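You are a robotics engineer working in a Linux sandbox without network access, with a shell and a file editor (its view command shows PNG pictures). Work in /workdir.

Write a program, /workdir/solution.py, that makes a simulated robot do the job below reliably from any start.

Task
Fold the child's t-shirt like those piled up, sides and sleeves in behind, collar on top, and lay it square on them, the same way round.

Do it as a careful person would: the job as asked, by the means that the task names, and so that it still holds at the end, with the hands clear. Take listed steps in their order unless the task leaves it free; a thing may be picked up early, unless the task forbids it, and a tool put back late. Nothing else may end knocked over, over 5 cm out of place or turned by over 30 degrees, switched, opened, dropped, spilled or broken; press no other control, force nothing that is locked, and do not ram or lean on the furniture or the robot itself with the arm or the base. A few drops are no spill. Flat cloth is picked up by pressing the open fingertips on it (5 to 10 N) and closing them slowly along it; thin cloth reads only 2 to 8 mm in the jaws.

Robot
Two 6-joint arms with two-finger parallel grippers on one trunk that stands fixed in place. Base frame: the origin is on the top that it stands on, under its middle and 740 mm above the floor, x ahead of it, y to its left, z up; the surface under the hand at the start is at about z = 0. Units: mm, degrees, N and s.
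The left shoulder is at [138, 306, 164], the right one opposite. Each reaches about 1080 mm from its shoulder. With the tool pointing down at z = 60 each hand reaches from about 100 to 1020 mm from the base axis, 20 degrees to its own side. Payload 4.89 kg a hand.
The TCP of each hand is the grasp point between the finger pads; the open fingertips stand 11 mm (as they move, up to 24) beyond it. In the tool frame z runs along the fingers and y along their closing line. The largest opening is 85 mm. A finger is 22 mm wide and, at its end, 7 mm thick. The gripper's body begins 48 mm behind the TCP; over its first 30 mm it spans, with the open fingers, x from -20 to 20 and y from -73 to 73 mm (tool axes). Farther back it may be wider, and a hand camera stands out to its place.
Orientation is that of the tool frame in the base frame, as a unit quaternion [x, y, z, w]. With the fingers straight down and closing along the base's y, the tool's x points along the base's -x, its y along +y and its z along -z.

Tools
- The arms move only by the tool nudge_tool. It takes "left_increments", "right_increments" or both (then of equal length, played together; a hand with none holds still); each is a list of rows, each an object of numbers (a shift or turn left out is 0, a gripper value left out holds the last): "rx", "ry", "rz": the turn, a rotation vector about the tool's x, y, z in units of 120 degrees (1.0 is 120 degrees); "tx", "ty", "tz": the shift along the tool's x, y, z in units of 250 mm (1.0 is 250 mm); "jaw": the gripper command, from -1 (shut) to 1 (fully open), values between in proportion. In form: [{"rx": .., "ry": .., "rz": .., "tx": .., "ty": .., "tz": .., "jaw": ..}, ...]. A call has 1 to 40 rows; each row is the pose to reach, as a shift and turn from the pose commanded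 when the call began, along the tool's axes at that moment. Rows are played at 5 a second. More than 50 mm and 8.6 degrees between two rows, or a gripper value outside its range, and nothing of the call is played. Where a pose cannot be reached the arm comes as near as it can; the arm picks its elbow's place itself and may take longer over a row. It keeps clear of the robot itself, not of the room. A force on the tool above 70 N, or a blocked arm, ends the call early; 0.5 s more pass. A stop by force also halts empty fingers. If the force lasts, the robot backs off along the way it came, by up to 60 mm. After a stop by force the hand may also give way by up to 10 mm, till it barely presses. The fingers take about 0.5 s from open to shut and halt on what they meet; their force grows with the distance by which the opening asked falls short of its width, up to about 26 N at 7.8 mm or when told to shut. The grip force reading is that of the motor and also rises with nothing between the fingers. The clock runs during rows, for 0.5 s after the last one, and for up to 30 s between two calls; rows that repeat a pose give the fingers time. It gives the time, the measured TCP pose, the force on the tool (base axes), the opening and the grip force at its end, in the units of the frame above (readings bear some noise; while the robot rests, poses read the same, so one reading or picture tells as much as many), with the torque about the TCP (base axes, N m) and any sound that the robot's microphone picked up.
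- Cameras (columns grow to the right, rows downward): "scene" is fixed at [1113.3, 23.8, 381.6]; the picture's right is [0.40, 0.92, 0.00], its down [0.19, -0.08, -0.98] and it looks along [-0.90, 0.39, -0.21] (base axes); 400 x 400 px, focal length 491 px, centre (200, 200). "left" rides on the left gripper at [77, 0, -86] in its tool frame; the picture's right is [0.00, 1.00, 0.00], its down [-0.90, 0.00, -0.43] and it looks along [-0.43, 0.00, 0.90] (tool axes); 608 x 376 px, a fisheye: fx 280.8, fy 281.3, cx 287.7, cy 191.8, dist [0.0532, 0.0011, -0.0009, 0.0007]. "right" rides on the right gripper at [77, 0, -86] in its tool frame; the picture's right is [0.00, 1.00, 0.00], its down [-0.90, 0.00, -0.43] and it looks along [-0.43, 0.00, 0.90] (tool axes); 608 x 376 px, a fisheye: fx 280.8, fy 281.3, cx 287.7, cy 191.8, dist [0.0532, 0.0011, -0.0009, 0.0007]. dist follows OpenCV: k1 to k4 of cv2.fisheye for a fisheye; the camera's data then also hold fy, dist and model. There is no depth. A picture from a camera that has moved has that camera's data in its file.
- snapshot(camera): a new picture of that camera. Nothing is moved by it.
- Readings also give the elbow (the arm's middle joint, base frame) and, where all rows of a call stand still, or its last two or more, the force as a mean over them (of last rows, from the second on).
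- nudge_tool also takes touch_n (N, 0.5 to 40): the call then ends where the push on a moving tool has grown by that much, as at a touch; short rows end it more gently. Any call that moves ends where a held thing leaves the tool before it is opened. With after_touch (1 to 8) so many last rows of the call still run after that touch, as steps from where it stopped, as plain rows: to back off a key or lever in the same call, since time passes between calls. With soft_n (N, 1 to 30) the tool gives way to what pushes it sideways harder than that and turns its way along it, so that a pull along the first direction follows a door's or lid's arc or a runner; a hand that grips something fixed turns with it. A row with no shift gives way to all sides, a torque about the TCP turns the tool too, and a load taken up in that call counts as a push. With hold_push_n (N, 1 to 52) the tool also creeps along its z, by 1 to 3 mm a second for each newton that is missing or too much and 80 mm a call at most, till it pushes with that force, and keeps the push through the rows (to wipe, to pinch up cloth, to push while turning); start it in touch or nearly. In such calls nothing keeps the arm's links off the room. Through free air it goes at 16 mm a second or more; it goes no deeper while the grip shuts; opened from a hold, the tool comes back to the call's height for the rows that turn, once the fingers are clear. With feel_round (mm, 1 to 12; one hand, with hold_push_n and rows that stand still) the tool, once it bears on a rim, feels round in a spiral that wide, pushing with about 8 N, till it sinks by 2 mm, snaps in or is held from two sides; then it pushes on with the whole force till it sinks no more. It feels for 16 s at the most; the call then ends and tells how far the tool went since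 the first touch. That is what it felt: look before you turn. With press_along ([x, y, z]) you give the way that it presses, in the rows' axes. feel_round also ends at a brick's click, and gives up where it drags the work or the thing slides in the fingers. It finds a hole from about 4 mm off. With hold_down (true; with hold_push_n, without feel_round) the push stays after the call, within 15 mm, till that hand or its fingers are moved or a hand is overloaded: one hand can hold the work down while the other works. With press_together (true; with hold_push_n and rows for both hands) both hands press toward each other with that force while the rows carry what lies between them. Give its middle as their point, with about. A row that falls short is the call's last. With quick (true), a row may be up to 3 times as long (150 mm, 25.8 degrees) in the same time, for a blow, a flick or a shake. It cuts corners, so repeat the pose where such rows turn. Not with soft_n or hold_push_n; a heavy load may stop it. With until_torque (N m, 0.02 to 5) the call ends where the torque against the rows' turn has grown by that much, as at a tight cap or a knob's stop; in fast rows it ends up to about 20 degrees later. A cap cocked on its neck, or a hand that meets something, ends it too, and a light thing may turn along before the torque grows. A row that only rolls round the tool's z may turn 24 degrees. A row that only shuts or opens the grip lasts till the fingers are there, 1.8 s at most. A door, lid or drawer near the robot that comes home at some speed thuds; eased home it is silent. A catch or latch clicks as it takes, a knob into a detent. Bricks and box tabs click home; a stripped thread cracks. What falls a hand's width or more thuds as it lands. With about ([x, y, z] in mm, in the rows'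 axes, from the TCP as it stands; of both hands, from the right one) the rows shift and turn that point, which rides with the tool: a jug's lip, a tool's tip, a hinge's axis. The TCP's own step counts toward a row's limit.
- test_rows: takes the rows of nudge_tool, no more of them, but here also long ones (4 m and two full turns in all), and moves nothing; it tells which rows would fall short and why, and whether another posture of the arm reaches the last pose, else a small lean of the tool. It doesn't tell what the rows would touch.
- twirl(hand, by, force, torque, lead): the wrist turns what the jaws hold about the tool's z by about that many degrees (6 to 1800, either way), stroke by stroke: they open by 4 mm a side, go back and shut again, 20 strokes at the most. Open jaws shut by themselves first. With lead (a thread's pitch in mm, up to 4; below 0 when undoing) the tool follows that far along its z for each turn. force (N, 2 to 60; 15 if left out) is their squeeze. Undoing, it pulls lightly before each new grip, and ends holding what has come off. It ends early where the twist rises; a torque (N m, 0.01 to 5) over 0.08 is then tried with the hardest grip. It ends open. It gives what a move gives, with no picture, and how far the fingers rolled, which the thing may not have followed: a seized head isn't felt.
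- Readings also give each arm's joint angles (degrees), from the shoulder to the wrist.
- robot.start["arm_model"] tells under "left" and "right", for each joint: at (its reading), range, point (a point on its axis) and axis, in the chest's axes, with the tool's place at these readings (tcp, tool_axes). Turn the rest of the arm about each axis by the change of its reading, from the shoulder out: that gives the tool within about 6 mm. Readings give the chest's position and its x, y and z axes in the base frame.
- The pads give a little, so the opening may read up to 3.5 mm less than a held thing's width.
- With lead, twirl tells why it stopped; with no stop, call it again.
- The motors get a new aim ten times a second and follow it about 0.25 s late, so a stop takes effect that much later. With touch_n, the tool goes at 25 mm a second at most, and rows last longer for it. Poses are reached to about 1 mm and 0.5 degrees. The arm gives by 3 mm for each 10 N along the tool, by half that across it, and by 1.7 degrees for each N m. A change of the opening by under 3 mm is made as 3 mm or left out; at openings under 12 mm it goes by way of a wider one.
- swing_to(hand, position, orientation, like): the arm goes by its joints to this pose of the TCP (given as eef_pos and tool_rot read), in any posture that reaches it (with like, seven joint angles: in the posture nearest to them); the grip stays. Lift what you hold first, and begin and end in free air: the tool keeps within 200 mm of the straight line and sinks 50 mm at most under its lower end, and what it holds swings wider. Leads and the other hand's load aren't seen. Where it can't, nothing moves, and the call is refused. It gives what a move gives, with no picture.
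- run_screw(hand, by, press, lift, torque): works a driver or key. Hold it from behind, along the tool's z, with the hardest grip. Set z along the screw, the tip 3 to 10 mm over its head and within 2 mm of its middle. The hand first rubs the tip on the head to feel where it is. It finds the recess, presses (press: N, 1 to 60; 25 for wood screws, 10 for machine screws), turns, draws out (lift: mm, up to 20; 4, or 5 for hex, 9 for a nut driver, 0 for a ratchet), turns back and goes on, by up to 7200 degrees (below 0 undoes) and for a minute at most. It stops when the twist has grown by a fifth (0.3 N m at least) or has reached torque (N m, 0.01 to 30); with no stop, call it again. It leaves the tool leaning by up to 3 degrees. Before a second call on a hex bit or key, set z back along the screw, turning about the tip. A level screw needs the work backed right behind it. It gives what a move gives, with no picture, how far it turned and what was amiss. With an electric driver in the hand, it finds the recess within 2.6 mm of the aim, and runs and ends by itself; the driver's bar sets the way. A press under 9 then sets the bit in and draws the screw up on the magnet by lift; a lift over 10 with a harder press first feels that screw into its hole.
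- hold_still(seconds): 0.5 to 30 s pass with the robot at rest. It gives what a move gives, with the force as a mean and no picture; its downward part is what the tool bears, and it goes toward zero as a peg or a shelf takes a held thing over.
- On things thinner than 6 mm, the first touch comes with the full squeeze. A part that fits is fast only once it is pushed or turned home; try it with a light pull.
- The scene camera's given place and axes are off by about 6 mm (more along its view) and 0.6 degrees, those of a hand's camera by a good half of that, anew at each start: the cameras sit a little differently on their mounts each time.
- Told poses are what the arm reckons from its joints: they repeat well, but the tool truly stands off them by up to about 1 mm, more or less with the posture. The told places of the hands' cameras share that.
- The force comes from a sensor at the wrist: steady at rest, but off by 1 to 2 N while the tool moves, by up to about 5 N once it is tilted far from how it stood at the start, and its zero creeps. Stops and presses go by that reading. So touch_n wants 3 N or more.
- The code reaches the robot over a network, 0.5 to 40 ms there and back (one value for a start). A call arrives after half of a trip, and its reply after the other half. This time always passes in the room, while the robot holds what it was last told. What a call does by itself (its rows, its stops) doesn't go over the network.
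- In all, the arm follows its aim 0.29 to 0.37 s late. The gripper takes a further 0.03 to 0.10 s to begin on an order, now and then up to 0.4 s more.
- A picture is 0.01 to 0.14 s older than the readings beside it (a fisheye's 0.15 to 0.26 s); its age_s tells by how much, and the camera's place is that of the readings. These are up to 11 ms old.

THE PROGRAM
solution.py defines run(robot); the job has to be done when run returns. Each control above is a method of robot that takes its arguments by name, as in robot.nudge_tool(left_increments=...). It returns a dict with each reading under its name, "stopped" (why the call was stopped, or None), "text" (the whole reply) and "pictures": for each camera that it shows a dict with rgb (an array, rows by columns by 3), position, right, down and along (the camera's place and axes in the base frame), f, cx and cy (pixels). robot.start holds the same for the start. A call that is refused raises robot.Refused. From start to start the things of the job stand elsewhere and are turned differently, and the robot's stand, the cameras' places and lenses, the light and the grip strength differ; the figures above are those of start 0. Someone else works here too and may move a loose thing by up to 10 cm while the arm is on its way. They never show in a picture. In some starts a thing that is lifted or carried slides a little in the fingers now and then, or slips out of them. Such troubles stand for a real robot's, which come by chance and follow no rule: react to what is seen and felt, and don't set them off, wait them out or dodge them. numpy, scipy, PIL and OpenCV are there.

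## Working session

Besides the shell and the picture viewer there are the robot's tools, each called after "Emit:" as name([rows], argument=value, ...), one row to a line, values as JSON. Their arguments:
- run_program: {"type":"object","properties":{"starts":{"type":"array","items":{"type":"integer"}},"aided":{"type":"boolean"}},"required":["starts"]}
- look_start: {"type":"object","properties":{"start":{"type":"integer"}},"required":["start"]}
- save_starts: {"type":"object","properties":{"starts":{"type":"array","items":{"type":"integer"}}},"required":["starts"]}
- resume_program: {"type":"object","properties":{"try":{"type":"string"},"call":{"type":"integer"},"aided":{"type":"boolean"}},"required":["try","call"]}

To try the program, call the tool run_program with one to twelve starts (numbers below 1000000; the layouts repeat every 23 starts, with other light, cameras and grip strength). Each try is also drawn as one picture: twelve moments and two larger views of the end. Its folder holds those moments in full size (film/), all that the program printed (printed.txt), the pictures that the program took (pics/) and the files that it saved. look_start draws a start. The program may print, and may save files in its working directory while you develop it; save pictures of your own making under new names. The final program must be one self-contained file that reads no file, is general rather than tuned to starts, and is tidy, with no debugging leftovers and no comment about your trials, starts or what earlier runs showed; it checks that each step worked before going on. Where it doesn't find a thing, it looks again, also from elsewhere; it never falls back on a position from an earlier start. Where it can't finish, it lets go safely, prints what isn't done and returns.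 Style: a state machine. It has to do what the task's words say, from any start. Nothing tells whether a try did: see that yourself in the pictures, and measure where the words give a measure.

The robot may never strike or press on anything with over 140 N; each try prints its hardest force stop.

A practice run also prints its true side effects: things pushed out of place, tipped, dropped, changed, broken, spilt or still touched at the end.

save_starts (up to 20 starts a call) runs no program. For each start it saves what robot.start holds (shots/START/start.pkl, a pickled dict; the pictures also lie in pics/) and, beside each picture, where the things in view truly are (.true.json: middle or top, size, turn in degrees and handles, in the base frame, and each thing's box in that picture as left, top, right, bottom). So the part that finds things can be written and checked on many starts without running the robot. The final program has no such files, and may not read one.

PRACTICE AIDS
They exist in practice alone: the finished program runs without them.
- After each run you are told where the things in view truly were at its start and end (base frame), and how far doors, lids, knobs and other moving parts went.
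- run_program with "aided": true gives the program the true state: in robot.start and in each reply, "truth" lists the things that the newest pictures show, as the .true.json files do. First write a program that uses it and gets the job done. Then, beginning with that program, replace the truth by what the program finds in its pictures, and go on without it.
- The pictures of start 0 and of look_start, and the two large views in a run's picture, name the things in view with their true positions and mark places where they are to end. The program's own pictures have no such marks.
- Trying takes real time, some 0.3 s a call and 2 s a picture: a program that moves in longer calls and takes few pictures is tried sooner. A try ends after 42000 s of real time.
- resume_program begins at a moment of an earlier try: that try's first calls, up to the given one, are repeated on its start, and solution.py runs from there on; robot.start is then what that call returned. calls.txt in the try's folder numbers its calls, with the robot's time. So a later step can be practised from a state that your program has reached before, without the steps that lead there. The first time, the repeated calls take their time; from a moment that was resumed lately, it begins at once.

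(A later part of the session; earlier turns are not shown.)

```bash
cd /workdir; cat src/80_job.py 2>/dev/null || cat dev/src/80_job.py
```

```text
# ---------------------------------------------------------------- the job

MOST_MOVES, MOST_STEPS = 50, 240
FLAP = 67.0  # the width of the strip that is tucked in at the hem
SPRING = 5.0  # how much farther the second side springs open than the first, as it lies on that one
LEAN_SHORTFALL = 0.2  # how far behind the fingertips a fold comes to lie for each degree that the hand leans ahead
PAT_LEVEL = 58.0  # how far below the collar the sides are patted in


class Job:
    """The state machine: each state does one step and returns the next state."""

    def __init__(self, robot):
        self.hands = Hands(robot)
        self.table, self.pile, self.where = [], None, WORK_CENTRE
        self.sight = self.kite = self.tips = self.hem = self.cuffs = self.sheet = self.box = None
        self.face_up, self.tucked, self.halved, self.stacked = False, [], False, False
        self.ends, self.history, self.pats = [], [], 0
        self.failures = collections.Counter()
        self.state, self.missing = self.survey, "the shirt is not folded and on the pile"

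    def run(self):
        for _ in range(MOST_STEPS):
            try:
                self.state = self.state()
            except (Setback, ValueError) as setback:
                print("%s: %s" % (self.state.__name__, setback))
                self.failures[self.state.__name__] += 3 if isinstance(setback, NoRoom) else 1
                self.state = self.recover
            if self.state is None:
                break
        self.hands.put_down()
        with contextlib.suppress(Setback):
            self.hands.travel({hand: parked(hand) for hand in HANDS})
        print("not done: " + self.missing if self.missing else "done: the shirt lies folded on the pile")

    # ------------------------------------------------------------ looking

    def look(self, place, height, attempt=0):
        """A picture from above a place, or from as near as a hand gets; each further attempt is from elsewhere."""
        views, attempt = [], attempt + self.failures[self.state.__name__]
        for nearer, yaw, back in itertools.product((0, 120, 240, 400), (0, -40, 40, -90, 90), (15, 90)):
            spot = place + nearer * unit(WORK_CENTRE - place) - back * towards(yaw)
            for hand in sorted(HANDS, key=lambda h: length(place - SHOULDER[h][:2])):
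                goals = {OTHER[hand]: parked(OTHER[hand]), hand: pose(spot, height, yaw, 10 * towards(yaw))}
                if len(views) <= attempt and margins(goals, OPEN).min() > ROOMY:
                    views.append((hand, goals))
        if not views:
            raise Setback("no hand can look at the place")
        hand, goals = views[-1]
        self.hands.travel(goals, {hand: OPEN})
        return self.hands.picture(hand)

    def follow_pile(self, picture, least_shift):
        """Take the pile's place from a picture if that shows it well; returns whether it does."""
        for frame, match in find_piles(Sight(picture, self.pile.origin, 260, PILE_TOP - 5)):
            shift = length(frame.origin - self.pile.origin)
            if match > 0.7 and shift < 140:
                if shift >= least_shift:
                    self.pile = frame
                return True
        return False

    def shirt_in(self, picture, centre, half, z):
        """What a picture shows of the shirt alone, or None."""
        sight = Sight(picture, centre, half, z)
        box = self.pile.place(mirrored([PILE_SIZE / [2, -2] + [6, -4], PILE_SIZE / 2 + [6, 2]]))
        corners = sight.behind(np.vstack([at_height(box, 0.0), at_height(box, PILE_TOP)]))
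        pile = sight.plan.fill(cv2.convexHull(corners.astype(np.float32))[:, 0])
        return sight if sight.keep_largest(~pile & (table_margin(self.table, sight.plan.points) > -60)) else None

    def see_shirt(self):
        """Look until the whole shirt is in view from nearly straight above; failing that, take the fullest view."""
        attempt, partial = 0, []
        for _ in range(7):
            picture = self.look(self.where, 480, attempt)
            self.follow_pile(picture, 15)
            sight = self.shirt_in(picture, self.where, 420, 14.0 if self.halved else 5.0)
            if sight:
                rim = sight.plan.outline(sight.cloth)
                centre = (rim.min(0) + rim.max(0)) / 2
                shift, self.where = length(centre - self.where), centre
                if shift < 110 and np.mean(~sight.shows(rim)) <= 0.01 + 0.03 * attempt:
                    return sight
                partial.append(sight)
            if not sight or shift < 50:
                attempt += 1
        return max(partial, key=lambda sight: sight.cloth.sum(), default=None)

    def survey(self):
        """Find the table's edges, the pile and the shirt."""
        hands, pictures = self.hands, []
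        if hands.reading is hands.robot.start:
            widths = {h: hands.width(h) for h in HANDS}
            pictures += [Picture(hands.reading["pictures"][h], h, hands.aim, widths) for h in HANDS]
        for place, yaw in (((330, 230), 0), ((400, 280), 45), ((450, 200), -30)):
            hands.travel({h: pose(np.multiply(place, [1, SIDE[h]]), 520, yaw * SIDE[h], 8 * towards(yaw * SIDE[h]))
                          for h in HANDS}, dict.fromkeys(HANDS, OPEN))
            pictures += [hands.picture(h) for h in HANDS]
            piles = [pile for p in pictures for pile in find_piles(Sight(p, (450, 0), 800, PILE_TOP - 5))
                     if self.pile is None or length(pile[0].origin - self.pile.origin) < 140]
            if piles:
                self.pile = max(piles, key=lambda pile: pile[1])[0]
            if self.pile:
                self.table = self.table or find_table(
                    pictures, np.array([SHOULDER[h][:2] for h in HANDS] + [self.pile.origin]))
                sights = [s for s in (self.shirt_in(p, (450, 0), 800, 30.0) for p in pictures[-2:]) if s]
                if sights:
                    self.where = max(sights, key=lambda s: s.cloth.sum()).points().mean(0)
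                    return self.examine
        if self.history and not self.failures["lift_off"]:
            return self.lift_off
        self.missing = "the shirt was not found" if self.pile else "the pile was not found"
        return None

    def examine(self):
        """Look at the shirt and choose the most advanced step that it is ready for."""
        if self.stacked:
            return self.check
        if len(self.history) >= MOST_MOVES or self.failures["draw_out"] > 15:
            return None
        self.sight = self.see_shirt()
        if self.sight is None:
            return self.survey
        self.kite = next(iter(self.sight.kites()), None)
        for step in itertools.chain(self.folding_steps(), self.spreading_steps()):
            if self.failures[step.__name__] < 3 and self.history[-2:] != [step.__name__] * 2:
                return step
        return self.draw_out

    def folding_steps(self):
        """The folding steps that the shirt in view is ready for, best first."""
        if self.kite and self.halved:
            self.box = Box(self.sight, self.kite)
            if self.box.is_folded():
                yield from (self.stack, self.turn_packet)
        elif self.kite:
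            sheet = self.sheet = Sheet(self.sight, self.kite, self.tucked)
            if sheet.is_smooth() and (sheet.sleeves_out or self.tucked or self.history[-2:] == ["spread_by_hem"] * 2):
                if sheet.loose:
                    yield self.tuck_again
                if max(sheet.excess.values()) < 32:
                    yield self.tuck_side if len(self.tucked) < 2 else self.fold_in_half

    def spreading_steps(self):
        """The ways to spread the shirt in view out further, best first; any folds in it are given up."""
        sight, kite, self.tucked, self.halved = self.sight, self.kite, [], False
        self.tips = find_tips(sight)
        self.hem = find_hem(sight, self.tips, kite)
        collar_fallen_over = self.hem and self.hem.own(sight.points())[:, 1].max() < 345
        glimpse = kite or next(iter(sight.kites(50)), None)
        if self.hem and glimpse:
            self.face_up = abs(wrap(glimpse.collar - self.hem.collar)) < 90
        elif not collar_fallen_over:
            self.face_up = bool(kite)
        frame = self.hem or (kite and Frame(kite.place(-SHIRT_KITE), kite.collar))
        self.cuffs = frame and find_cuffs(sight, frame)
        if self.hem and self.face_up:
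            laid_by_hem = self.history[-1:] in (["spread_by_hem"], ["unroll_hem"])
            rolled = laid_by_hem and kite and 14 < SHIRT_KITE[1] - self.hem.own(kite.origin)[1] < 55
            yield self.unroll_hem if rolled else self.spread_by_hem
        if self.cuffs:
            yield self.spread_by_cuffs
        if self.hem:
            yield self.spread_by_hem
        if len(self.ends) == 1:
            yield self.spread_by_ends
        if len(self.ends) == 2:
            yield self.spread_by_corner

    # ------------------------------------------------------------ taking hold and laying down

    def ground(self):
        return Ground(self.table, self.pile)

    def can_pinch(self, grip):
        """Whether both fingertips would stand on the table, clear of the pile."""
        fingers = grip.place + np.outer([0, PINCH_WIDTH], grip.outward)
        return pile_margin(self.pile, fingers).min() > 14 and table_margin(self.table, fingers).min() > -5

    def grip_at(self, tip, bite=TIP_BITE):
        """A pinch that takes a tip, turned aside or farther in where the pile or the table's edge is near; or None."""
        grips = (Grip(tip.place - (bite + deeper) * tip.outward, turned(tip.outward, turn))
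                 for deeper in (0, 12, 24, 36) for turn in (0, -35, 35))
        return next(filter(self.can_pinch, grips), None)

    def choose(self, *kinds, sequel=None, tries=8, good=-math.inf):
        """The best possible move; each further kind of move is considered only while no good one is found."""
        found = []
        for moves in kinds:
            if not any(move.merit > good for move in found):
                moves = [move for move in moves if all(self.can_pinch(carry.grip) for carry in move.carries.values())]
                with contextlib.suppress(NoRoom):
                    found.append(best_move(moves, self.hands.can_follow, sequel, tries))
        if not found:
            raise NoRoom("the arms have no room for the move")
        return max(found, key=lambda move: move.merit)

    def has_moved(self, hand, place):
        """Whether the shirt's outline round a place differs from what was seen before."""
        near = Sight(self.hands.picture(hand), place, 180, self.sight.z)
        rim = self.sight.plan.outline(self.sight.cloth)
        rim = rim[(length(rim - place) < 80) & near.shows(rim) & (pile_margin(self.pile, rim) > 40)]
        return len(rim) > 10 and np.percentile(abs(near.depth_at(rim)), 70) > 20

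    def take(self, move, height=-1.0, least=THINNEST):
        """Pinch the cloth for a move, if it still lies as it was seen; a repeated attempt presses harder."""
        self.hands.hover(move.carries)
        hand, carry = next(iter(move.carries.items()))
        if self.has_moved(hand, carry.grip.place):
            self.ends = []
            raise Setback("the shirt is no longer where it was seen")
        self.hands.pinch(move.carries, height - 0.7 * min(self.failures[self.state.__name__], 3))
        self.hands.check_grips(move.carries, least)
        self.ends = []
        self.history.append(self.state.__name__)

    def lay(self, move, first, shift, middle):
        """Go through the last key poses of a move and let go; the cloth's middle is so far from the hands."""
        self.where = move.frame.place((0, middle))
        self.hands.way_back = {hand: carry.keys[-2] for hand, carry in move.carries.items()}
        self.hands.follow(move.carries, first, shift=shift)
        self.hands.let_go(move.carries)
        self.failures.clear()

    # ------------------------------------------------------------ spreading the shirt out

    def lay_in_line(self, move):
        """Lift the shirt by one hand and lay it down stretched out."""
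        self.face_up, self.tucked, self.halved, self.stacked = False, [], False, False
        self.hands.follow(move.carries, 1, -1)
        self.lay(move, -1, 40, 190)
        self.ends = [carry.keys[-1, :2] for carry in move.carries.values()]
        return self.examine

    def draw_out(self):
        """Take a corner in one hand and lay the shirt down in a line from it."""
        middle = self.sight.plan.place(np.unravel_index(self.sight.depth.argmax(), self.sight.depth.shape))
        grips = [*map(self.grip_at, self.tips), Grip(middle, (0, 1))]
        grips = [grip for grip in grips if grip and self.can_pinch(grip)]
        if not grips:
            raise NoRoom("the shirt lies where it cannot be pinched")
        move = self.choose(drawing_out(self.ground(), grips[self.failures["draw_out"] // 2 % len(grips)]))
        self.take(move)
        return self.lay_in_line(move)

    def spread(self, tips, drape, flips, sequel=None, bite=TIP_BITE):
        """Take two tips, draw the cloth taut between them in the air and lay it down as a sheet."""
        ground, grips, body = self.ground(), [self.grip_at(tip, bite) for tip in tips], self.sight.points().mean(0)
        if None in grips:
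            raise NoRoom("a corner lies where it cannot be pinched")
        kinds = [spreading(ground, grips, body, drape, flips, cramped)
                 for cramped in (False, True)[:1 + (drape.span > CRAMPED_SPAN)]]
        move = self.choose(*kinds, sequel=sequel, good=-15)
        self.take(move)
        self.hands.follow(move.carries, 1, -2)
        self.hands.draw_taut(move.carries)
        self.lay(move, -2, 35, 0.45 * drape.hang)
        self.ends = [carry.keys[-1, :2] for carry in move.carries.values()]
        self.face_up ^= move.flip
        return self.examine

    def spread_by_ends(self):
        """Take the end that the shirt was drawn out by, and the end farthest from it."""
        held = farthest_tip(self.sight, self.ends[0], 80, unit(self.ends[0] - self.sight.points().mean(0)))
        if held is None or not self.tips:
            return self.draw_out
        far = max(self.tips, key=lambda tip: length(tip.place - held.place) - 5 * tip.flaw)
        span = max(length(far.place - held.place) - 20, 400)
        shape = [(-span / 2 - 10, -20), (span / 2 + 10, -20), (150, 220), (90, 265), (-120, 190)]
        drape = Drape(span, 25, 260, shape, [(10 - span / 2, 10), (105, 220)])
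        return self.spread([held, far], drape, {False: 0, True: 0})

    def spread_by_corner(self):
        """Take a corner that has come to lie open, and the farther of the ends that were held last."""
        first, second = self.ends
        free = [tip for tip in self.tips if abs(left_of(unit(second - first)) @ (tip.place - first)) > 110]
        if not free:
            return self.draw_out
        if length(free[0].place - first) < length(free[0].place - second):
            first, second = second, first
        held = farthest_tip(self.sight, first, 80, unit(first - second))
        if held is None:
            return self.draw_out
        self.cuffs = [held, free[0]]
        return self.spread_by_cuffs()

    def spread_by_cuffs(self):
        """Take both sleeves and let the body fall open below them; turn it over unless its front is up."""
        span = length(self.cuffs[0].place - self.cuffs[1].place)
        shape = mirrored([(50, -60), (span / 2 + 10, -15), (span / 2 - 30, 50), (140, 70), (145, 265)])
        drape = Drape(span, 30, 300, shape, mirrored([(120, 225)]))
        sequel = functools.partial(hem_trouble, self.ground())
        return self.spread(self.cuffs, drape, {not self.face_up: 0, self.face_up: -40}, sequel)

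    def spread_by_hem(self):
        """Take both corners of the hem and lay the shirt out flat, where the arms have room to fold it."""
        bite = TIP_BITE if self.face_up else TURNOVER_BITE
        tips = []
        for side in (-1, 1):
            way = self.hem.place(unit([side, -1])) - self.hem.origin
            tips.append(farthest_tip(self.sight, self.hem.place(side * HEM_CORNER), 70, way))
            tips[-1].outward = way
        drape = hem_drape(length(tips[0].place - tips[1].place) + 28 - 1.4 * bite, 0.7 * bite)
        return self.spread(tips, drape, {not self.face_up: 0}, folding_trouble, bite)

    def unroll_hem(self):
        """Brush open a hem that has come to lie rolled back."""
        self.history.append("unroll_hem")
        self.hands.push(best_move(unrolling(self.hem), self.hands.can_follow).carries)
        return self.examine

    # ------------------------------------------------------------ folding

    def tuck(self, side):
        """Fold a side and its sleeve in behind, so that the print and the collar come into the middle."""
        sheet = self.sheet
        hem_line, from_kite = np.clip(sheet.hem[side] - FLAP, 70, 81), FOLD_LINE + 3
        if side in self.tucked:
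            hem_line, from_kite = FOLD_LINE - 7, FOLD_LINE - 8
        elif self.tucked:
            hem_line, from_kite = hem_line - SPRING, np.clip((FOLD_LINE + sheet.chest[-side]) / 2, 77, 86) - SPRING
        move = self.choose(tucking(sheet.frame, side, (hem_line, from_kite + side * sheet.kite[0])))
        self.take(move, least=2.2)
        self.hands.follow(move.carries, 1, 2, shift=30)
        self.lay(move, 2, 25, 190)
        return self.examine

    def tuck_side(self):
        """Tuck in a side that is still open."""
        side = -self.tucked[0] if self.tucked else 1
        state = self.tuck(side)
        self.tucked.append(side)
        return state

    def tuck_again(self):
        """Tuck in a side once more that has come out too wide."""
        return self.tuck(self.sheet.loose[0])

    def lift_packet(self, move, height):
        self.take(move, height, 4.0)
        self.hands.follow(move.carries, 1, -1, shift=35)

    def make_ready(self, packet, height):
        """Lay a packet on the table where the arms have room to take it to the pile."""
        def sequel(fold):
            return trouble(stacking(Packet(fold, packet.width, packet.size), self.pile))

        kinds = [readying(self.ground(), packet, self.pile, wider) for wider in (0, packet.inset - 18)]
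        move = self.choose(*kinds, sequel=sequel, tries=5)
        self.lift_packet(move, height)
        self.halved = True
        self.lay(move, -1, 25, packet.size / 2)
        return self.examine

    def fold_in_half(self):
        """Lift the strip by its waist and lay it down with the hem half below."""
        strip = Box(self.sight, self.kite)
        line = strip.length - (SHIRT[:, 1].max() - WAIST_LINE)
        fold = Frame(strip.frame.place((0, line)), strip.frame.collar)
        return self.make_ready(Packet(fold, strip.width, strip.length - line, RIDGE, STRIP_INSET), 1.0)

    def packet(self):
        return Packet(self.box.frame, self.box.base, self.box.length)

    def turn_packet(self):
        """Move the folded shirt to a handier place, if the arms cannot take it to the pile from where it is."""
        return self.make_ready(self.packet(), 2.0)

    def stack(self):
        """Measure the pile from above and lay the folded shirt on it."""
        if not any(self.follow_pile(self.look(self.pile.origin, 330, attempt), 0) for attempt in range(3)):
            raise Setback("the pile is not in view")
        packet = self.packet()
        move = self.choose(stacking(packet, self.pile))
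        ahead = towards(self.pile.collar)
        for carry in move.carries.values():
            carry.keys[-1, :2] += LEAN_SHORTFALL * (carry.keys[-1, 4:] @ ahead) * ahead
        self.lift_packet(move, 2.0)
        self.stacked, self.pats = True, 0
        self.lay(move, -1, 25, packet.size / 2)
        return self.check

    def check(self):
        """Make sure that the shirt lies square on the pile; pat it no more than needed, as that raises ridges."""
        for attempt in range(3):
            self.sight = Sight(self.look(self.pile.origin, 330, attempt), self.pile.origin, 260, PILE_TOP + 16)
            for kite in self.sight.kites() if self.sight.keep_largest() else []:
                self.box = Box(self.sight, kite)
                square = self.box.is_square_on(self.pile)
                self.missing = None if square else self.missing
                if self.box.is_flared(30 if square and self.pats else 14) and self.pats < (2 if square else 3):
                    return self.pat_square
                if square:
                    return None
        self.missing = "the shirt does not lie neatly folded on the pile"
        return self.lift_off if len(self.history) < MOST_MOVES - 10 else None

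    def pat_square(self):
        """Push the shoulders in, which spread while the packet hung; they spring back part of the way."""
        self.missing, self.pats = "the shirt is not squared up on the pile", self.pats + 1
        level = self.pile.own(self.box.frame.place((0, self.box.length - PAT_LEVEL)))[1]
        width = max(min(self.box.base, 172) - 14 - 7 * self.pats, 132)
        self.hands.push(best_move(patting(self.pile, level, width), self.hands.can_follow).carries)
        return self.check

    # ------------------------------------------------------------ after a setback

    def lift_off(self):
        """Take the shirt off the pile to begin again."""
        self.stacked = self.stacked and self.failures["lift_off"] < 2
        ground, grips = self.ground(), [Grip(self.pile.origin, towards(self.pile.collar + turn)) for turn in (0, 90)]
        move = best_move([move for grip in grips for move in drawing_out(ground, grip)], self.hands.can_follow)
        self.take(move, PILE_TOP)
        return self.lay_in_line(move)

    def recover(self):
        """Put down whatever the hands still hold, without dropping it."""
        hands = self.hands
        if self.failures["recover"] > 1:
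            hands.put_down()
        holding = [h for h in HANDS if hands.holds(h) and hands.aim[h][2] > 90][:1]
        hands.release([h for h in HANDS if h not in holding and (hands.shut[h] or hands.aim[h][2] < 90)])
        hands.make_room()
        if not holding:
            return self.examine
        hand = holding[0]
        hands.travel({OTHER[hand]: parked(OTHER[hand]), hand: raised(hands.aim[hand], max(hands.aim[hand][2], 400))})
        hands.travel({hand: pose(WORK_CENTRE, 450)})
        move = best_move(drawing_out(self.ground(), Grip(WORK_CENTRE, (0, 1)), holding), hands.can_follow)
        move.carries[hand].keys[1, 2] = 450
        return self.lay_in_line(move)


def run(robot):
    Job(robot).run()
```

```bash
cd /workdir; ls runs | tail -50; ls dev | tr '\n' ' '; echo; cat dev/fin3.py; cat dev/mk.sh
```

```text
025_start428
025_start431
025_start433
025_start434
025_start436
026_start425
027_start437
027_start440
027_start443
027_start446
027_start447
027_start448
027_start449
027_start450
027_start453
027_start454
027_start457
027_start459
028_start461
028_start462
028_start464
028_start465
028_start467
028_start468
028_start473
028_start474
028_start475
028_start478
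028_start479
028_start481
029_start483
029_start487
029_start488
029_start492
029_start493
029_start496
029_start501
029_start503
030_start507
030_start509
030_start511
030_start512
030_start514
030_start517
030_start518
030_start519
030_start522
030_start523
030_start525
030_start528
b1.py b2.py b3.py b4.py b5.py b6.py b7.py b8.py base.py e1.py e2.py e3.py e4.py film.py fin.py fin2.py fin2b.py fin3.py hooks.py hooks_tail.py log.py m1.txt m2.txt m4.py mk.sh mock.py overview.py prof.py reach.py solution_023.py solution_025.py solution_027.py src_009 src_014 src_016 src_018 src_019 src_021 src_022 src_023 src_025 src_027 t1.py t10.py t11.py t12.py t13.py t14.py t15.py t16.py t17.py t18.py t19.py t2.py t20.py t21.py t22.py t23.py t24.py t25.py t26.py t27.py t28.py t29.py t3.py t30.py t31.py t32.py t33.py t34.py t35.py t36.py t37.py t38.py t39.py t4.py t40.py t41.py t42.py t43.py t44.py t45.py t46.py t47.py t48.py t49.py t5.py t50.py t51.py t52.py t53.py t6.py t7.py t8.py t9.py v.py x1.py x2.py x3.py x4.py x5.py 
from v import *
import json,re
from PIL import Image
def P_of(f):
    d=json.load(open(f[:-4]+'.json')); P=Picture.__new__(Picture)
    P.rgb=np.asarray(Image.open(f).convert('RGB'),np.float32); P.place=np.array(d['position']); P.axes=np.array([d['right'],d['down'],d['along']])
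    P.focal=np.array([d['f'],d.get('fy',d['f'])]); P.centre=np.array([d['cx'],d['cy']]); P.distortion=np.array(d['dist']); P.clear=np.ones(P.rgb.shape[:2],np.uint8); P.name=f.split('/')[-1]
    return P
def pics(r): return [f for f in sorted(glob.glob(f'/workdir/runs/{r}/pics/*.png'),key=lambda f:int(f.split('/')[-1].split('_')[0])) if 'scene' not in f]
def up(P,F,z,R,res,lab='',cy=0):
    g=np.stack(np.meshgrid(np.arange(-R,R,res),np.arange(R,-R,-res)+cy),-1); W=F.place(g)
    u,v=np.moveaxis(P.pixels(at_height(W,z)).astype(np.float32),-1,0); im=u8(cv2.remap(P.rgb,u,v,cv2.INTER_CUBIC)*1.3)
    cv2.putText(im,lab,(3,15),0,.5,(255,255,0)); return im
def pile_seq(r):
    fs=pics(r); last=P_of(fs[-1]); seq=[]
    for f in fs[::-1]:
        P=P_of(f)
        if P.place[2]<500 and length(P.place-last.place)<120: seq.append(P)
        elif seq and P.place[2]>500: break
    seq=seq[::-1]; P=seq[0]
    F=min(find_piles(Sight(P,P.place[:2],400,PILE_TOP-5)),key=lambda p:length(p[0].origin-P.place[:2]))[0]
    F=max(find_piles(Sight(P,F.origin,260,PILE_TOP-5)),key=lambda p:p[1])[0]
    return F,seq
if __name__=='__main__':
  ims=[]
  for s in sys.argv[2:]:
    r=f'{sys.argv[1]}_start{s}'; F,seq=pile_seq(r); R=140; res=.7; P=seq[-1]
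    im=up(P,F,57,R,res,s)
    def q(p): return (int((p[0]+R)/res),int((R-p[1])/res))
    cv2.rectangle(im,q((-90,99.5)),q((90,-99.5)),(255,255,0),1); ims.append(im)
    S=Sight(P,F.origin,260,57); S.keep_largest(); Q=F.own(S.points()); K=S.kites()[0]; B=Box(S,K)
    print(s,'pile',F.origin.round(),round(F.collar),'pats',len(seq)-2,'beyond (l,b,r,t)',np.r_[-Q.min(0)-PILE_SIZE/2,Q.max(0)-PILE_SIZE/2].round().astype(int).tolist(),'size',np.ptp(Q,axis=0).round()+2,'base %.0f kite %.0f exc %.0f lack %.0f turn %.0f'%(B.base,B.kite[0],B.excess,B.lack,wrap(B.frame.collar-F.collar)))
  sheet(ims,4)
#!/bin/bash
cd /workdir; python - "$@" <<'PY'
import glob,sys
parts=[open(f).read().strip('\n') for f in sorted(glob.glob('src/*.py'))+sys.argv[1:]]
open('solution.py','w').write('\n\n\n'.join(parts)+'\n')
PY
```

```bash
cd /workdir; grep -n "class Box" -A75 solution.py; grep -n "^def patting" -A30 solution.py; grep -n "^def stacking" -A40 solution.py; grep -n "def push" -A25 solution.py
```

```text
734:class Box:
735-    """A folded shirt measured by its outline: the frame at the middle of its lower edge, its width and length.
736-
737-    base is the width at the lower edge and flare how much wider it gets; lack and excess are as for a Sheet.
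738-    """
739-
740-    def __init__(self, sight, kite):
741-        rim = resample(sight.plan.outline(sight.cloth), 3)
742-        normals = heading(np.roll(rim, 3, 0) - np.roll(rim, -3, 0))
743-        chest = kite
744-        for window in (45, 25, 12):
745-            off = wrap(normals - chest.collar, 90)
746-            straight = (abs(off) < window) & (chest.own(rim)[:, 1] < 45)
747-            chest = Frame(kite.origin, chest.collar + off[straight].sum() / max(straight.sum(), 1))
748-        levels = chest.own(sight.points())
749-        bottom, top = levels[:, 1].min(), levels[:, 1].max()
750-        rows = [row for row in (levels[abs(levels[:, 1] - y) < 3, 0] for y in np.linspace(bottom + 25, top - 50, 9))]
751-        left, right = (np.median([end(row) for row in rows]) for end in (np.min, np.max))
752-        columns = [levels[abs(levels[:, 0] - x) < 3, 1] for x in np.linspace(left, right, 9)[1:-1]]
753-        bottom = np.median([column.min() for column in columns])
754-        self.frame = Frame(chest.place(((left + right) / 2, bottom)), chest.collar)
755-        self.width, self.base, self.length = right - left + 2, np.ptp(rows[0]) + 2, top - bottom + 2
756-        self.rim, self.kite = rim, self.frame.own(kite.origin)
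757-        own = self.frame.own(rim)
758-        self.flare = np.ptp(own[:, 0]) + 2 - self.base
759-        beyond = np.maximum(abs(own[:, 0]) - self.width / 2, -own[:, 1])
760-        self.excess = beyond.max()
761-        self.lack = np.percentile(-beyond[own[:, 1] < self.length - 55], 90)
762-
763-    def is_folded(self, off_centre=14):
764-        """Whether it has about the pile's size, the collar at its upper edge's middle and no loose flap."""
765-        above_kite = self.length - self.kite[1] - (SHIRT[:, 1].max() - SHIRT_KITE[1])
766-        return (140 < self.base < 192 and self.width < 203 and 182 < self.length < 222
767-                and abs(self.kite[0]) < off_centre and -8 < above_kite < 27 and self.excess < 22 and self.lack < 16)
768-
769-    def is_flared(self, allowed):
770-        """Whether its shoulders are wider than they should be, though not too wide to be patted in."""
771-        return min(allowed, PILE_SIZE[0] + 16 - self.base) < self.flare < 70
772-
773-    def is_square_on(self, pile):
774-        """Whether it is neatly folded and lies the same way round as the pile, edge on edge."""
775-        own = pile.own(self.rim)
776-        beyond = np.array([-own.min(0), own.max(0)]) - PILE_SIZE / 2
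777-        return (self.is_folded(20) and self.excess < 13 and self.lack < 14 and -22 < beyond.min() and beyond.max() < 20
778-                and abs(self.base + self.flare - PILE_SIZE[0]) < 23 and abs(wrap(self.frame.collar - pile.collar)) < 8)
779-
780-
781-# ---------------------------------------------------------------- planning moves with cloth in the hands
782-
783-WORK_CENTRE = np.array([370.0, 0.0])
784-PINCH_WIDTH, RIDGE = 45.0, 22.0  # the opening at which a pinch begins, and the height of the ridge that it raises
785-STROKE, PACKET_STROKE = 40.0, 25.0  # how far the fingers stroke that ridge flat as they leave
786-TIP_BITE, TURNOVER_BITE, FOLD_BITE, HEM_MARGIN = 38.0, 32.0, 34.0, 27.0  # how far pinches lie inside an edge
787-STRIP_INSET, PACKET_INSET = 38.0, 28.0  # how far they lie from the sides of the tucked and of the folded shirt
788-NARROWEST = 158.0  # a narrower shirt is pinched as if it were so wide, to leave the hands room beside each other
789-CRAMPED_SPAN = 290.0  # how far apart the hands end where there is little room
790-HOPELESS = -300.0  # the merit below which a move is not made
791-
792-
793-class Grip:
794-    """A pinch: one fingertip stays at the place while the other sweeps the cloth in from outward."""
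795-
796-    def __init__(self, place, outward):
797-        self.place, self.outward = np.array(place, float), unit(outward)
798-
799-
800-class Carry:
801-    """What one hand does: its grip, the stations (place, height, turn) from there on, and its way off the cloth."""
802-
803-    opening, steepest = PINCH_WIDTH, 30.0
804-
805-    def __init__(self, grip, stations, leave, stroke=STROKE):
806-        self.grip, self.leave, self.stroke = grip, unit(leave), stroke
807-        yaw = wrap(heading(grip.outward) - 90, 180)
808-        self.keys = np.array([pose(place, z, yaw + turn) for place, z, turn in [(grip.place, 0, 0), *stations]])
809-        own = np.eye(len(self.keys))
1096:def patting(pile, level, width):
1097-    """Moves in which both hands push the sides of what lies on the pile in to a width, at a level along the pile."""
1098-    way = (130, width / 2 + 11, 130)
1099-    pair = [Push([(pile.place((side * x, level)), PILE_TOP + 3) for x in way]) for side in (-1, 1)]
1100-    return either_way(*pair, pile)
1101-
1102-
1103-def unrolling(hem):
1104-    """Moves in which both hands sweep up and outward over a hem that is rolled back, so that it falls open."""
1105-    way = ((62, 5), (36, 5), (14, 19), (-30, 19))
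1106-    return [move for x in (80, 105) for move in
1107-            either_way(*(Push([(hem.place((side * x, y)), z) for y, z in way]) for side in (-1, 1)), hem, -0.3 * x)]
1108-
1109-
1110-def readying(ground, packet, pile, wider):
1111-    """Moves in which both hands lay the packet on the table, turned about like the pile."""
1112-    shape = mirrored([(packet.width / 2 + 15, -35), (packet.width / 2 + 25, packet.size + 15)])
1113-    merits, frames = ground.places(shape, packet.width / 2, packet.size + 80, mirrored([(45, FOLD_BITE)]))
1114-    merits -= 0.15 * abs(wrap(frames[:, 2] - pile.collar)) + 0.02 * length(frames[:, :2] - packet.fold.origin)
1115-    turns = wrap(frames[:, 2] - packet.fold.collar)
1116-    for rating, number, left in two_handed(merits, frames, towards(packet.fold.collar - 90), turns):
1117-        frame = Frame(frames[number, :2], frames[number, 2])
1118-        pair = list(packet.carries(frame, 0.0, wider))
1119-        yield Move(rating, dict(left=pair[left], right=pair[1 - left]), frame)
1120-
1121-
1122-def hem_drape(span, margin):
1123-    """How the shirt hangs from grips that lie so far inside the corners of its hem."""
1124-    return Drape(span, 0, SHIRT[:, 1].max() - margin, SHIRT - [0, margin], mirrored([(60, 310)]))
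1125-
1126-
1089:def stacking(packet, pile):
1090-    """Moves in which both hands lay the packet on the pile; short of room they stand wider and stroke less."""
1091-    target = Frame(pile.place((0, -packet.size / 2 + 3)), pile.collar)
1092-    return [move for merit, wider, stroke in ((0, 0, PACKET_STROKE), (-6, 10, PACKET_STROKE), (-10, 10, 8))
1093-            for move in either_way(*packet.carries(target, PILE_TOP, wider, stroke), target, merit)]
1094-
1095-
1096-def patting(pile, level, width):
1097-    """Moves in which both hands push the sides of what lies on the pile in to a width, at a level along the pile."""
1098-    way = (130, width / 2 + 11, 130)
1099-    pair = [Push([(pile.place((side * x, level)), PILE_TOP + 3) for x in way]) for side in (-1, 1)]
1100-    return either_way(*pair, pile)
1101-
1102-
1103-def unrolling(hem):
1104-    """Moves in which both hands sweep up and outward over a hem that is rolled back, so that it falls open."""
1105-    way = ((62, 5), (36, 5), (14, 19), (-30, 19))
1106-    return [move for x in (80, 105) for move in
1107-            either_way(*(Push([(hem.place((side * x, y)), z) for y, z in way]) for side in (-1, 1)), hem, -0.3 * x)]
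1108-
1109-
1110-def readying(ground, packet, pile, wider):
1111-    """Moves in which both hands lay the packet on the table, turned about like the pile."""
1112-    shape = mirrored([(packet.width / 2 + 15, -35), (packet.width / 2 + 25, packet.size + 15)])
1113-    merits, frames = ground.places(shape, packet.width / 2, packet.size + 80, mirrored([(45, FOLD_BITE)]))
1114-    merits -= 0.15 * abs(wrap(frames[:, 2] - pile.collar)) + 0.02 * length(frames[:, :2] - packet.fold.origin)
1115-    turns = wrap(frames[:, 2] - packet.fold.collar)
1116-    for rating, number, left in two_handed(merits, frames, towards(packet.fold.collar - 90), turns):
1117-        frame = Frame(frames[number, :2], frames[number, 2])
1118-        pair = list(packet.carries(frame, 0.0, wider))
1119-        yield Move(rating, dict(left=pair[left], right=pair[1 - left]), frame)
1120-
1121-
1122-def hem_drape(span, margin):
1123-    """How the shirt hangs from grips that lie so far inside the corners of its hem."""
1124-    return Drape(span, 0, SHIRT[:, 1].max() - margin, SHIRT - [0, margin], mirrored([(60, 310)]))
1125-
1126-
1127-def folding_trouble(frame):
1128-    """How cramped the arms would be in folding a shirt that is laid down by its hem in this frame."""
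1129-    shirt = Frame(frame.place((0, -HEM_MARGIN)), frame.collar)
1211:    def push(self, pushes):
1212-        """Come down with shut fingers, go slowly through the key poses with their lowest edge, and rise again."""
1213-        self.hover(pushes)
1214-        keys = {}
1215-        for hand, push in pushes.items():
1216-            edge = abs(orientation(push.keys[0]).as_matrix()[2, :2]) @ [11, 7]
1217-            keys[hand] = push.keys + [0, 0, edge, 0, 0, 0]
1218-        down = {h: k[0] + np.outer([88, 44, 12, 0], [0, 0, 1, 0, 0, 0]) for h, k in keys.items()}
1219-        up = {h: k[-1] + np.outer([25, 60], [0, 0, 1, 0, 0, 0]) for h, k in keys.items()}
1220-        along_cloth = rows_through({h: [k[0], *k] for h, k in keys.items()}, 12)
1221-        stopped = self.play({h: np.vstack([down[h], along_cloth[h], up[h]]) for h in keys})
1222-        if stopped:
1223-            raise Setback(stopped)
1224-
1225-    def release(self, hands):
1226-        """Open these hands where they are and draw them up."""
1227-        if hands:
1228-            self.play({h: self.aim[h] + np.outer([1, 2, 3, 25, 50], [0, 0, 1, 0, 0, 0]) for h in hands},
1229-                      dict.fromkeys(hands, PINCH_WIDTH))
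1230-
1231-    def put_down(self):
1232-        """Lower whatever the hands hold and let it go."""
1233-        holding = [h for h in HANDS if self.holds(h)]
1234-        if holding:
1235-            self.play(rows_through({h: [self.aim[h], raised(self.aim[h], min(self.aim[h][2], PILE_TOP + 30))]
1236-                                    for h in holding}))
```

```bash
cd /workdir/dev; OMP_NUM_THREADS=1 python fin3.py 030 507 509 511 512 514 517 518 519 522 523 525 528; cat t52.py; cat t53.py; ls ../runs/030_start511 ../runs/030_start511/film
```

```text
507 pile [671. 323.] 146 pats 1 beyond (l,b,r,t) [-5, 4, 4, -1] size [182. 205.] base 153 kite 2 exc 7 lack 8 turn -1
509 pile [704. 297.] 143 pats 1 beyond (l,b,r,t) [-3, -3, 9, 1] size [189. 199.] base 160 kite -12 exc 7 lack 9 turn -2
511 pile [ 327. -498.] 42 pats 2 beyond (l,b,r,t) [11, 12, -3, 4] size [189. 217.] base 163 kite -6 exc 11 lack 7 turn 2
512 pile [ 398. -637.] 43 pats 1 beyond (l,b,r,t) [7, -4, -8, 9] size [181. 206.] base 167 kite -7 exc 2 lack 6 turn 1
514 pile [664. 336.] 138 pats 1 beyond (l,b,r,t) [-3, 6, 2, 8] size [181. 215.] base 160 kite -5 exc 4 lack 7 turn -1
517 pile [385.  42.] 116 pats 2 beyond (l,b,r,t) [4, 4, 6, -4] size [192. 201.] base 163 kite -3 exc 4 lack 8 turn 4
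518 pile [ 324. -487.] 44 pats 2 beyond (l,b,r,t) [8, 12, 5, 2] size [195. 214.] base 160 kite 11 exc 10 lack 11 turn 1
519 pile [420.  62.] 137 pats 1 beyond (l,b,r,t) [-1, -1, -1, 1] size [180. 202.] base 152 kite -4 exc 10 lack 8 turn -1
522 pile [712. 333.] 138 pats 1 beyond (l,b,r,t) [-3, 2, -5, 1] size [174. 204.] base 154 kite 7 exc 7 lack 7 turn 1
523 pile [ 280. -467.] 54 pats 1 beyond (l,b,r,t) [-25, 36, 53, -12] size [210. 225.] base 161 kite 2 exc 8 lack 10 turn -18
525 pile [ 311. -484.] 55 pats 1 beyond (l,b,r,t) [-1, 5, 7, 4] size [188. 210.] base 160 kite 1 exc 6 lack 9 turn -1
528 pile [ 295. -506.] 58 pats 3 beyond (l,b,r,t) [6, 5, 12, -6] size [200. 201.] base 162 kite 2 exc 13 lack 10 turn 0
from fin3 import *
ims=[]
T={'030_start523':((285,-494,37),(291,-507,34)),'030_start528':((294,-504,58),(308,-520,53)),'030_start511':((330,-500,42),(330,-500,42)),'030_start512':((397,-633,44),(390,-629,45)),'027_start443':((397,-633,44),(384,-626,47))}
for r,(a,b) in T.items():
    F=Frame(a[:2],a[2]); G=Frame(b[:2],b[2]); seq=[]
    for f in pics(r)[::-1]:
        P=P_of(f)
        if P.place[2]>500: break
        if P.place[2]>380: seq.append(P)
    seq=seq[::-1]; out=[]
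    for k,P in enumerate(seq[-5:]):
        z=57 if k else 36; im=up(P,F,z,135,.85,r[9:]+' '+P.name[:-4])
        def q(p): p=F.own(p); return np.int32(np.column_stack([(p[:,0]+135)/.85,(135-p[:,1])/.85]))
        box=mirrored([(90,-99.5),(90,99.5)]); cv2.polylines(im,[q(F.place(box))],True,(255,255,0))
        if P is seq[-1]: cv2.polylines(im,[q(G.place(box))],True,(255,0,255))
        if k:
            S=Sight(P,F.origin,260,57); S.keep_largest(); B=Box(S,S.kites()[0]); cv2.putText(im,'b%.0f fl%.0f e%.0f l%.0f'%(B.base,B.flare,B.excess,B.length),(3,310),0,.5,(255,255,255))
            if P is seq[-1]:
                for nm,H in (('start',F),('end',G)):
                    Q=H.own(S.points()); print(r,nm,'beyond',np.r_[-Q.min(0)-PILE_SIZE/2,Q.max(0)-PILE_SIZE/2].round(),'size',np.ptp(Q,axis=0).round()+2,'turn %.0f'%wrap(B.frame.collar-H.collar))
        out.append(im)
    ims+=out+[out[0]*0]*(5-len(out))
sheet(ims,5)
from fin3 import *
import os
for r in sorted(os.listdir('/workdir/runs')):
    if r[:3] not in('027','028','029','030'): continue
    seq=[]
    for f in pics(r)[::-1]:
        P=P_of(f)
        if P.place[2]>500: break
        if P.place[2]>380: seq.append(P)
    seq=seq[::-1]; P=seq[0]
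    F=min(find_piles(Sight(P,P.place[:2],400,PILE_TOP-5)),key=lambda p:length(p[0].origin-P.place[:2]))[0]
    F=max(find_piles(Sight(P,F.origin,260,PILE_TOP-5)),key=lambda p:p[1])[0]
    out=[]
    for P in seq[1:]:
        S=Sight(P,F.origin,260,57); S.keep_largest(); B=Box(S,S.kites()[0]); Q=F.own(S.points())
        K=S.kites()[0]; kk=K.own(S.plan.points[(S.reds|S.yellows)&S.cloth]); kk=kk[length(kk)<45]
        out.append('w%.0f fl%.0f [%+.0f %+.0f] e%.0f k%.0f%s'%(B.base+B.flare,B.flare,-Q[:,0].min()-90,Q[:,0].max()-90,B.excess,len(kk)*4/100,'' if B.is_square_on(F) else '*'))
    print(r[9:],'%2d'%(int(r[9:])%23),' | '.join(out))
../runs/030_start511:
calls.txt
film
film.png
pics
printed.txt
solution.py

../runs/030_start511/film:
00_0s.png
01_24s.png
02_43s.png
03_70s.png
04_90s.png
05_120s.png
06_145s.png
07_186s.png
08_222s.png
09_282s.png
10_335s.png
11_400s.png
```

View /workdir/view/a.png

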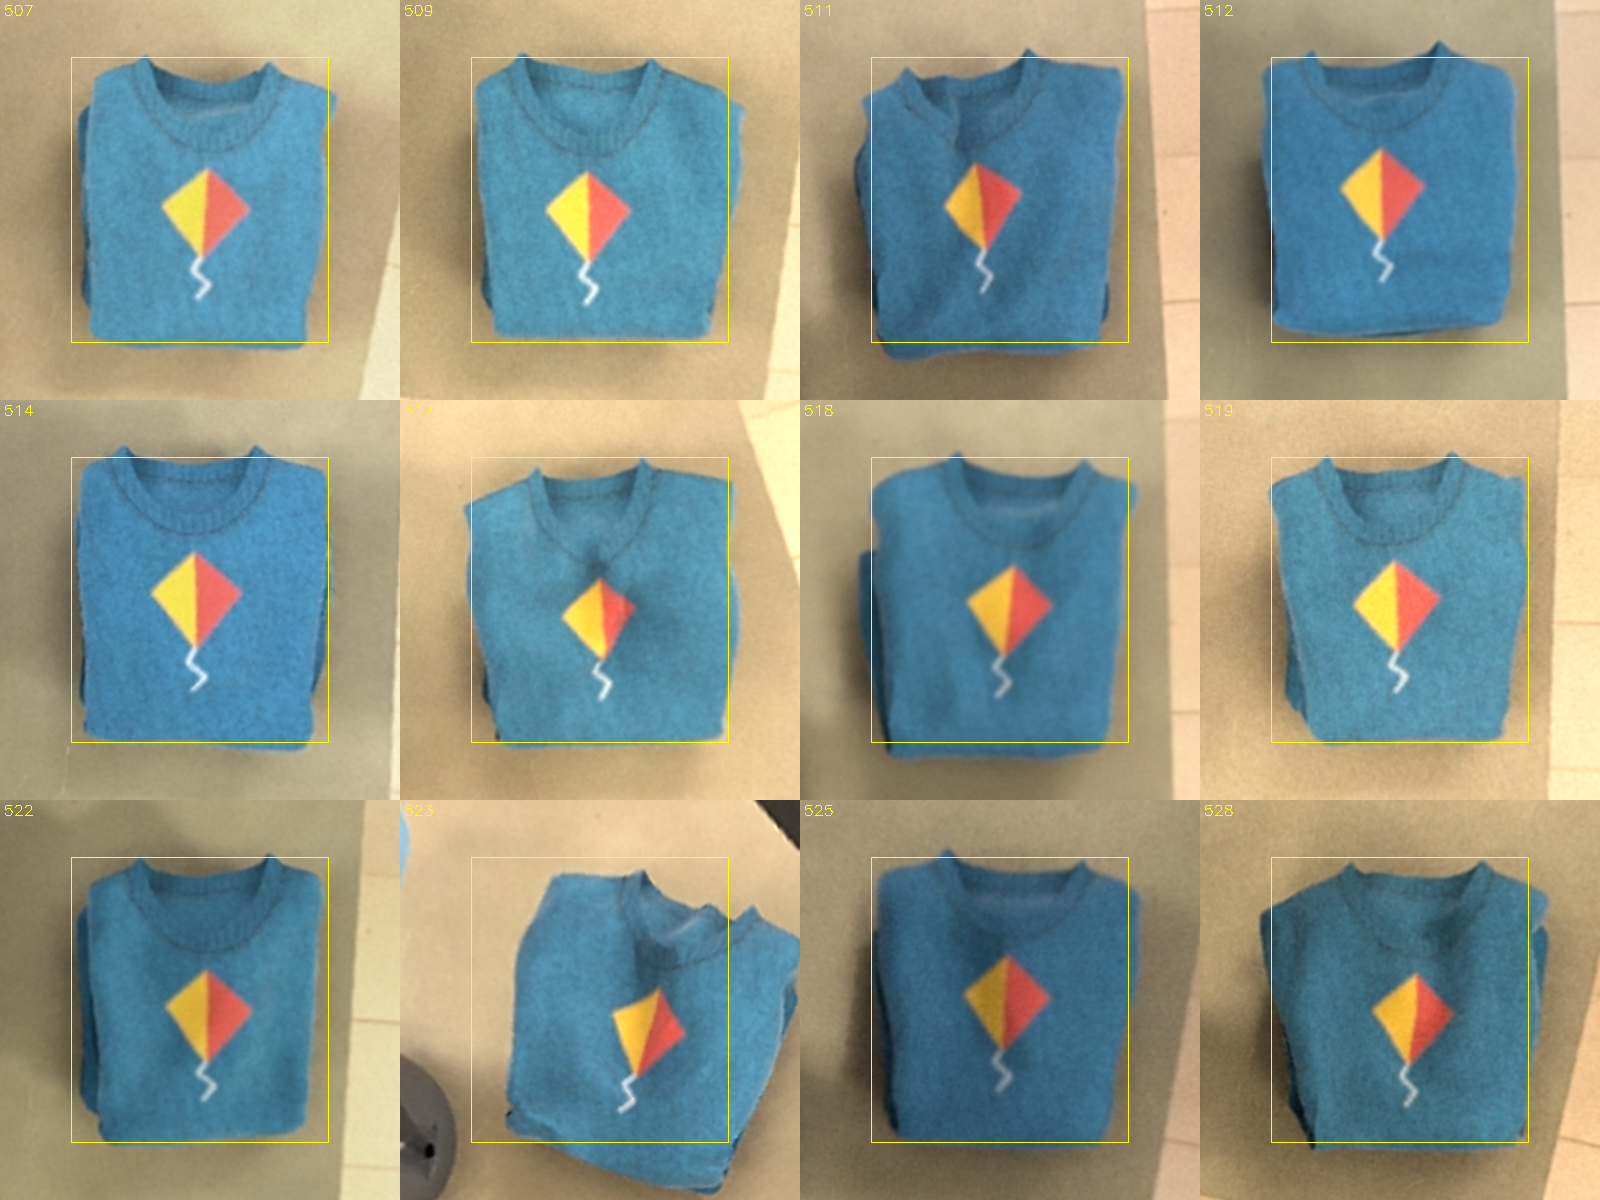

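```bash
cd /workdir/dev; OMP_NUM_THREADS=1 timeout 550 python t53.py; grep -l "lift_off" ../runs/*/printed.txt; grep -h "lift_off" ../runs/*/printed.txt | sort | uniq -c | head -30
```

```text
437  0 w181 fl24 [-4 +2] e5 k15 | w176 fl21 [-3 -3] e3 k16
440  3 w192 fl27 [-1 +13] e9 k17 | w184 fl20 [-5 +7] e6 k17
443  6 w207 fl43 [+7 +18] e10 k17* | w189 fl27 [+10 -3] e6 k17
446  9 w201 fl37 [+1 +17] e11 k16 | w190 fl27 [+2 +7] e6 k16
447 10 w192 fl40 [-3 +14] e11 k15 | w188 fl35 [+9 -3] e11 k15 | w188 fl34 [+10 -4] e12 k15
448 11 w200 fl33 [+12 +6] e13 k17 | w187 fl21 [+3 +1] e7 k16
449 12 w178 fl18 [-6 +2] e7 k16 | w169 fl10 [-8 -5] e3 k16
450 13 w203 fl40 [+20 +2] e16 k16* | w195 fl31 [+13 +0] e9 k16 | w184 fl20 [+3 +0] e4 k16
453 16 w192 fl27 [-0 +12] e8 k16 | w185 fl22 [-0 +5] e4 k15
454 17 w205 fl35 [+13 +9] e13 k17* | w193 fl21 [+5 +6] e5 k17
457 20 w184 fl24 [-3 +4] e4 k18 | w181 fl19 [-2 +2] e3 k17
459 22 w195 fl27 [-3 +15] e7 k17 | w185 fl17 [-7 +9] e3 k16
461  1 w199 fl46 [+5 +12] e9 k18 | w184 fl31 [+1 +1] e5 k17 | w179 fl25 [+1 -2] e3 k17
462  2 w205 fl44 [+5 +19] e16 k16* | w191 fl30 [+3 +5] e12 k16
464  4 w191 fl25 [+5 +5] e7 k17 | w184 fl18 [+4 -0] e5 k17
465  5 w193 fl28 [-2 +13] e7 k18 | w187 fl24 [-2 +8] e5 k18
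467  7 w206 fl51 [-2 +26] e11 k17* | w196 fl37 [+14 +1] e6 k15 | w194 fl36 [+15 -2] e6 k15
468  8 w186 fl30 [+2 +3] e9 k18 | w179 fl23 [-2 -1] e6 k17
473 13 w209 fl42 [+11 +16] e11 k17* | w191 fl26 [+7 +2] e4 k16
474 14 w210 fl45 [+13 +14] e12 k17* | w197 fl33 [+7 +8] e7 k17 | w189 fl24 [+6 +2] e4 k17
475 15 w193 fl34 [+5 +7] e10 k18 | w181 fl20 [+0 +0] e5 k18
478 18 w195 fl33 [+21 -6] e14 k18* | w180 fl17 [+4 -6] e4 k18
479 19 w213 fl49 [+13 +18] e14 k17* | w195 fl33 [-1 +14] e9 k17 | w190 fl28 [-1 +11] e6 k17
481 21 w201 fl43 [+4 +16] e13 k16 | w186 fl28 [-4 +9] e6 k15
483  0 w198 fl33 [+0 +16] e8 k17 | w188 fl22 [-2 +8] e3 k16
487  4 w206 fl41 [+2 +22] e10 k15* | w197 fl31 [-0 +16] e7 k15 | w194 fl27 [-2 +14] e6 k15
488  5 w199 fl30 [+15 +2] e8 k15 | w188 fl20 [+7 -1] e5 k15
492  9 w179 fl20 [-4 +1] e3 k18 | w176 fl15 [-4 -1] e2 k18
493 10 w196 fl43 [+2 +12] e16 k16* | w181 fl26 [-3 +2] e9 k16
496 13 w197 fl29 [+17 -2] e12 k16 | w193 fl27 [+16 -6] e11 k16
501 18 w188 fl25 [+11 -4] e7 k17 | w178 fl14 [+2 -6] e4 k17
503 20 w180 fl24 [-6 +5] e7 k16 | w177 fl21 [-5 +0] e6 k15
507  1 w185 fl33 [-5 +8] e7 k15 | w181 fl28 [-5 +4] e7 k15
509  3 w200 fl41 [-0 +19] e12 k17 | w189 fl29 [-3 +9] e7 k16
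511  5 w208 fl44 [+20 +4] e18 k17* | w195 fl33 [+12 -0] e13 k16* | w191 fl28 [+11 -3] e11 k15
512  6 w187 fl20 [+3 +2] e6 k17 | w181 fl14 [+7 -8] e2 k17
514  8 w184 fl21 [-3 +5] e5 k18 | w181 fl21 [-3 +2] e4 k18
517 11 w224 fl58 [+24 +19] e21 k15* | w197 fl33 [+6 +9] e5 k13 | w190 fl28 [+4 +6] e4 k13
518 12 w200 fl38 [+9 +9] e9 k17 | w196 fl34 [+8 +6] e10 k17 | w196 fl35 [+8 +5] e10 k17
519 13 w196 fl45 [+11 +2] e21 k18* | w181 fl29 [-1 -1] e10 k17
522 16 w175 fl20 [-3 -5] e6 k18 | w174 fl21 [-3 -5] e7 k18
523 17 w223 fl59 [+23 +19] e16 k17* | w206 fl42 [+8 +16] e9 k16* | w197 fl36 [-1 +16] e8 k14
525 19 w201 fl41 [+6 +14] e12 k18 | w187 fl27 [-1 +7] e6 k18
528 22 w211 fl50 [+35 -6] e17 k18* | w204 fl43 [+13 +9] e13 k17* | w203 fl43 [+10 +12] e14 k17* | w200 fl38 [+6 +12] e13 k17
../runs/019_start234/printed.txt
../runs/019_start236/printed.txt
../runs/019_start237/printed.txt
../runs/019_start239/printed.txt
../runs/019_start247/printed.txt
../runs/021_start283/printed.txt
../runs/021_start288/printed.txt
../runs/021_start295/printed.txt
      1 survey draw_out ends corner cuffs hem tuck tuck fold_in_half stack check pat_square check pat_square check lift_off ends corner cuffs cuffs hem TIMEOUT t=343
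      1 survey draw_out ends corner cuffs hem tuck tuck fold_in_half stack check pat_square check pat_square check pat_square check lift_off ends corner cuffs corner cuffs draw_out ends corner cuffs hem cuffs hem tuck tuck TIMEOUT t=528
      1 survey draw_out ends corner cuffs hem tuck tuck_again tuck tuck_again fold_in_half stack check pat_square check pat_square check lift_off ends corner cuffs TIMEOUT t=322
      1 survey draw_out ends cuffs hem tuck recover tuck tuck tuck_again tuck_again fold_in_half stack recover stack check pat_square check pat_square check pat_square check lift_off ends corner cuffs corner cuffs hem tuck tuck fold_in_half stack check pat_square check pat_square check pat_square check TIMEOUT t=642
      1 survey draw_out ends cuffs hem tuck tuck fold_in_half stack check pat_square check lift_off ends corner cuffs TIMEOUT t=330
      1 survey draw_out ends cuffs hem tuck tuck fold_in_half stack check pat_square check pat_square check lift_off ends corner cuffs TIMEOUT t=324
      1 survey draw_out ends cuffs hem tuck tuck_again tuck_again tuck fold_in_half stack check pat_square check lift_off ends TIMEOUT t=323
      1 survey draw_out ends cuffs tuck draw_out ends cuffs hem tuck tuck fold_in_half stack check pat_square check pat_square check pat_square check lift_off ends corner cuffs corner cuffs hem tuck tuck TIMEOUT t=528
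```

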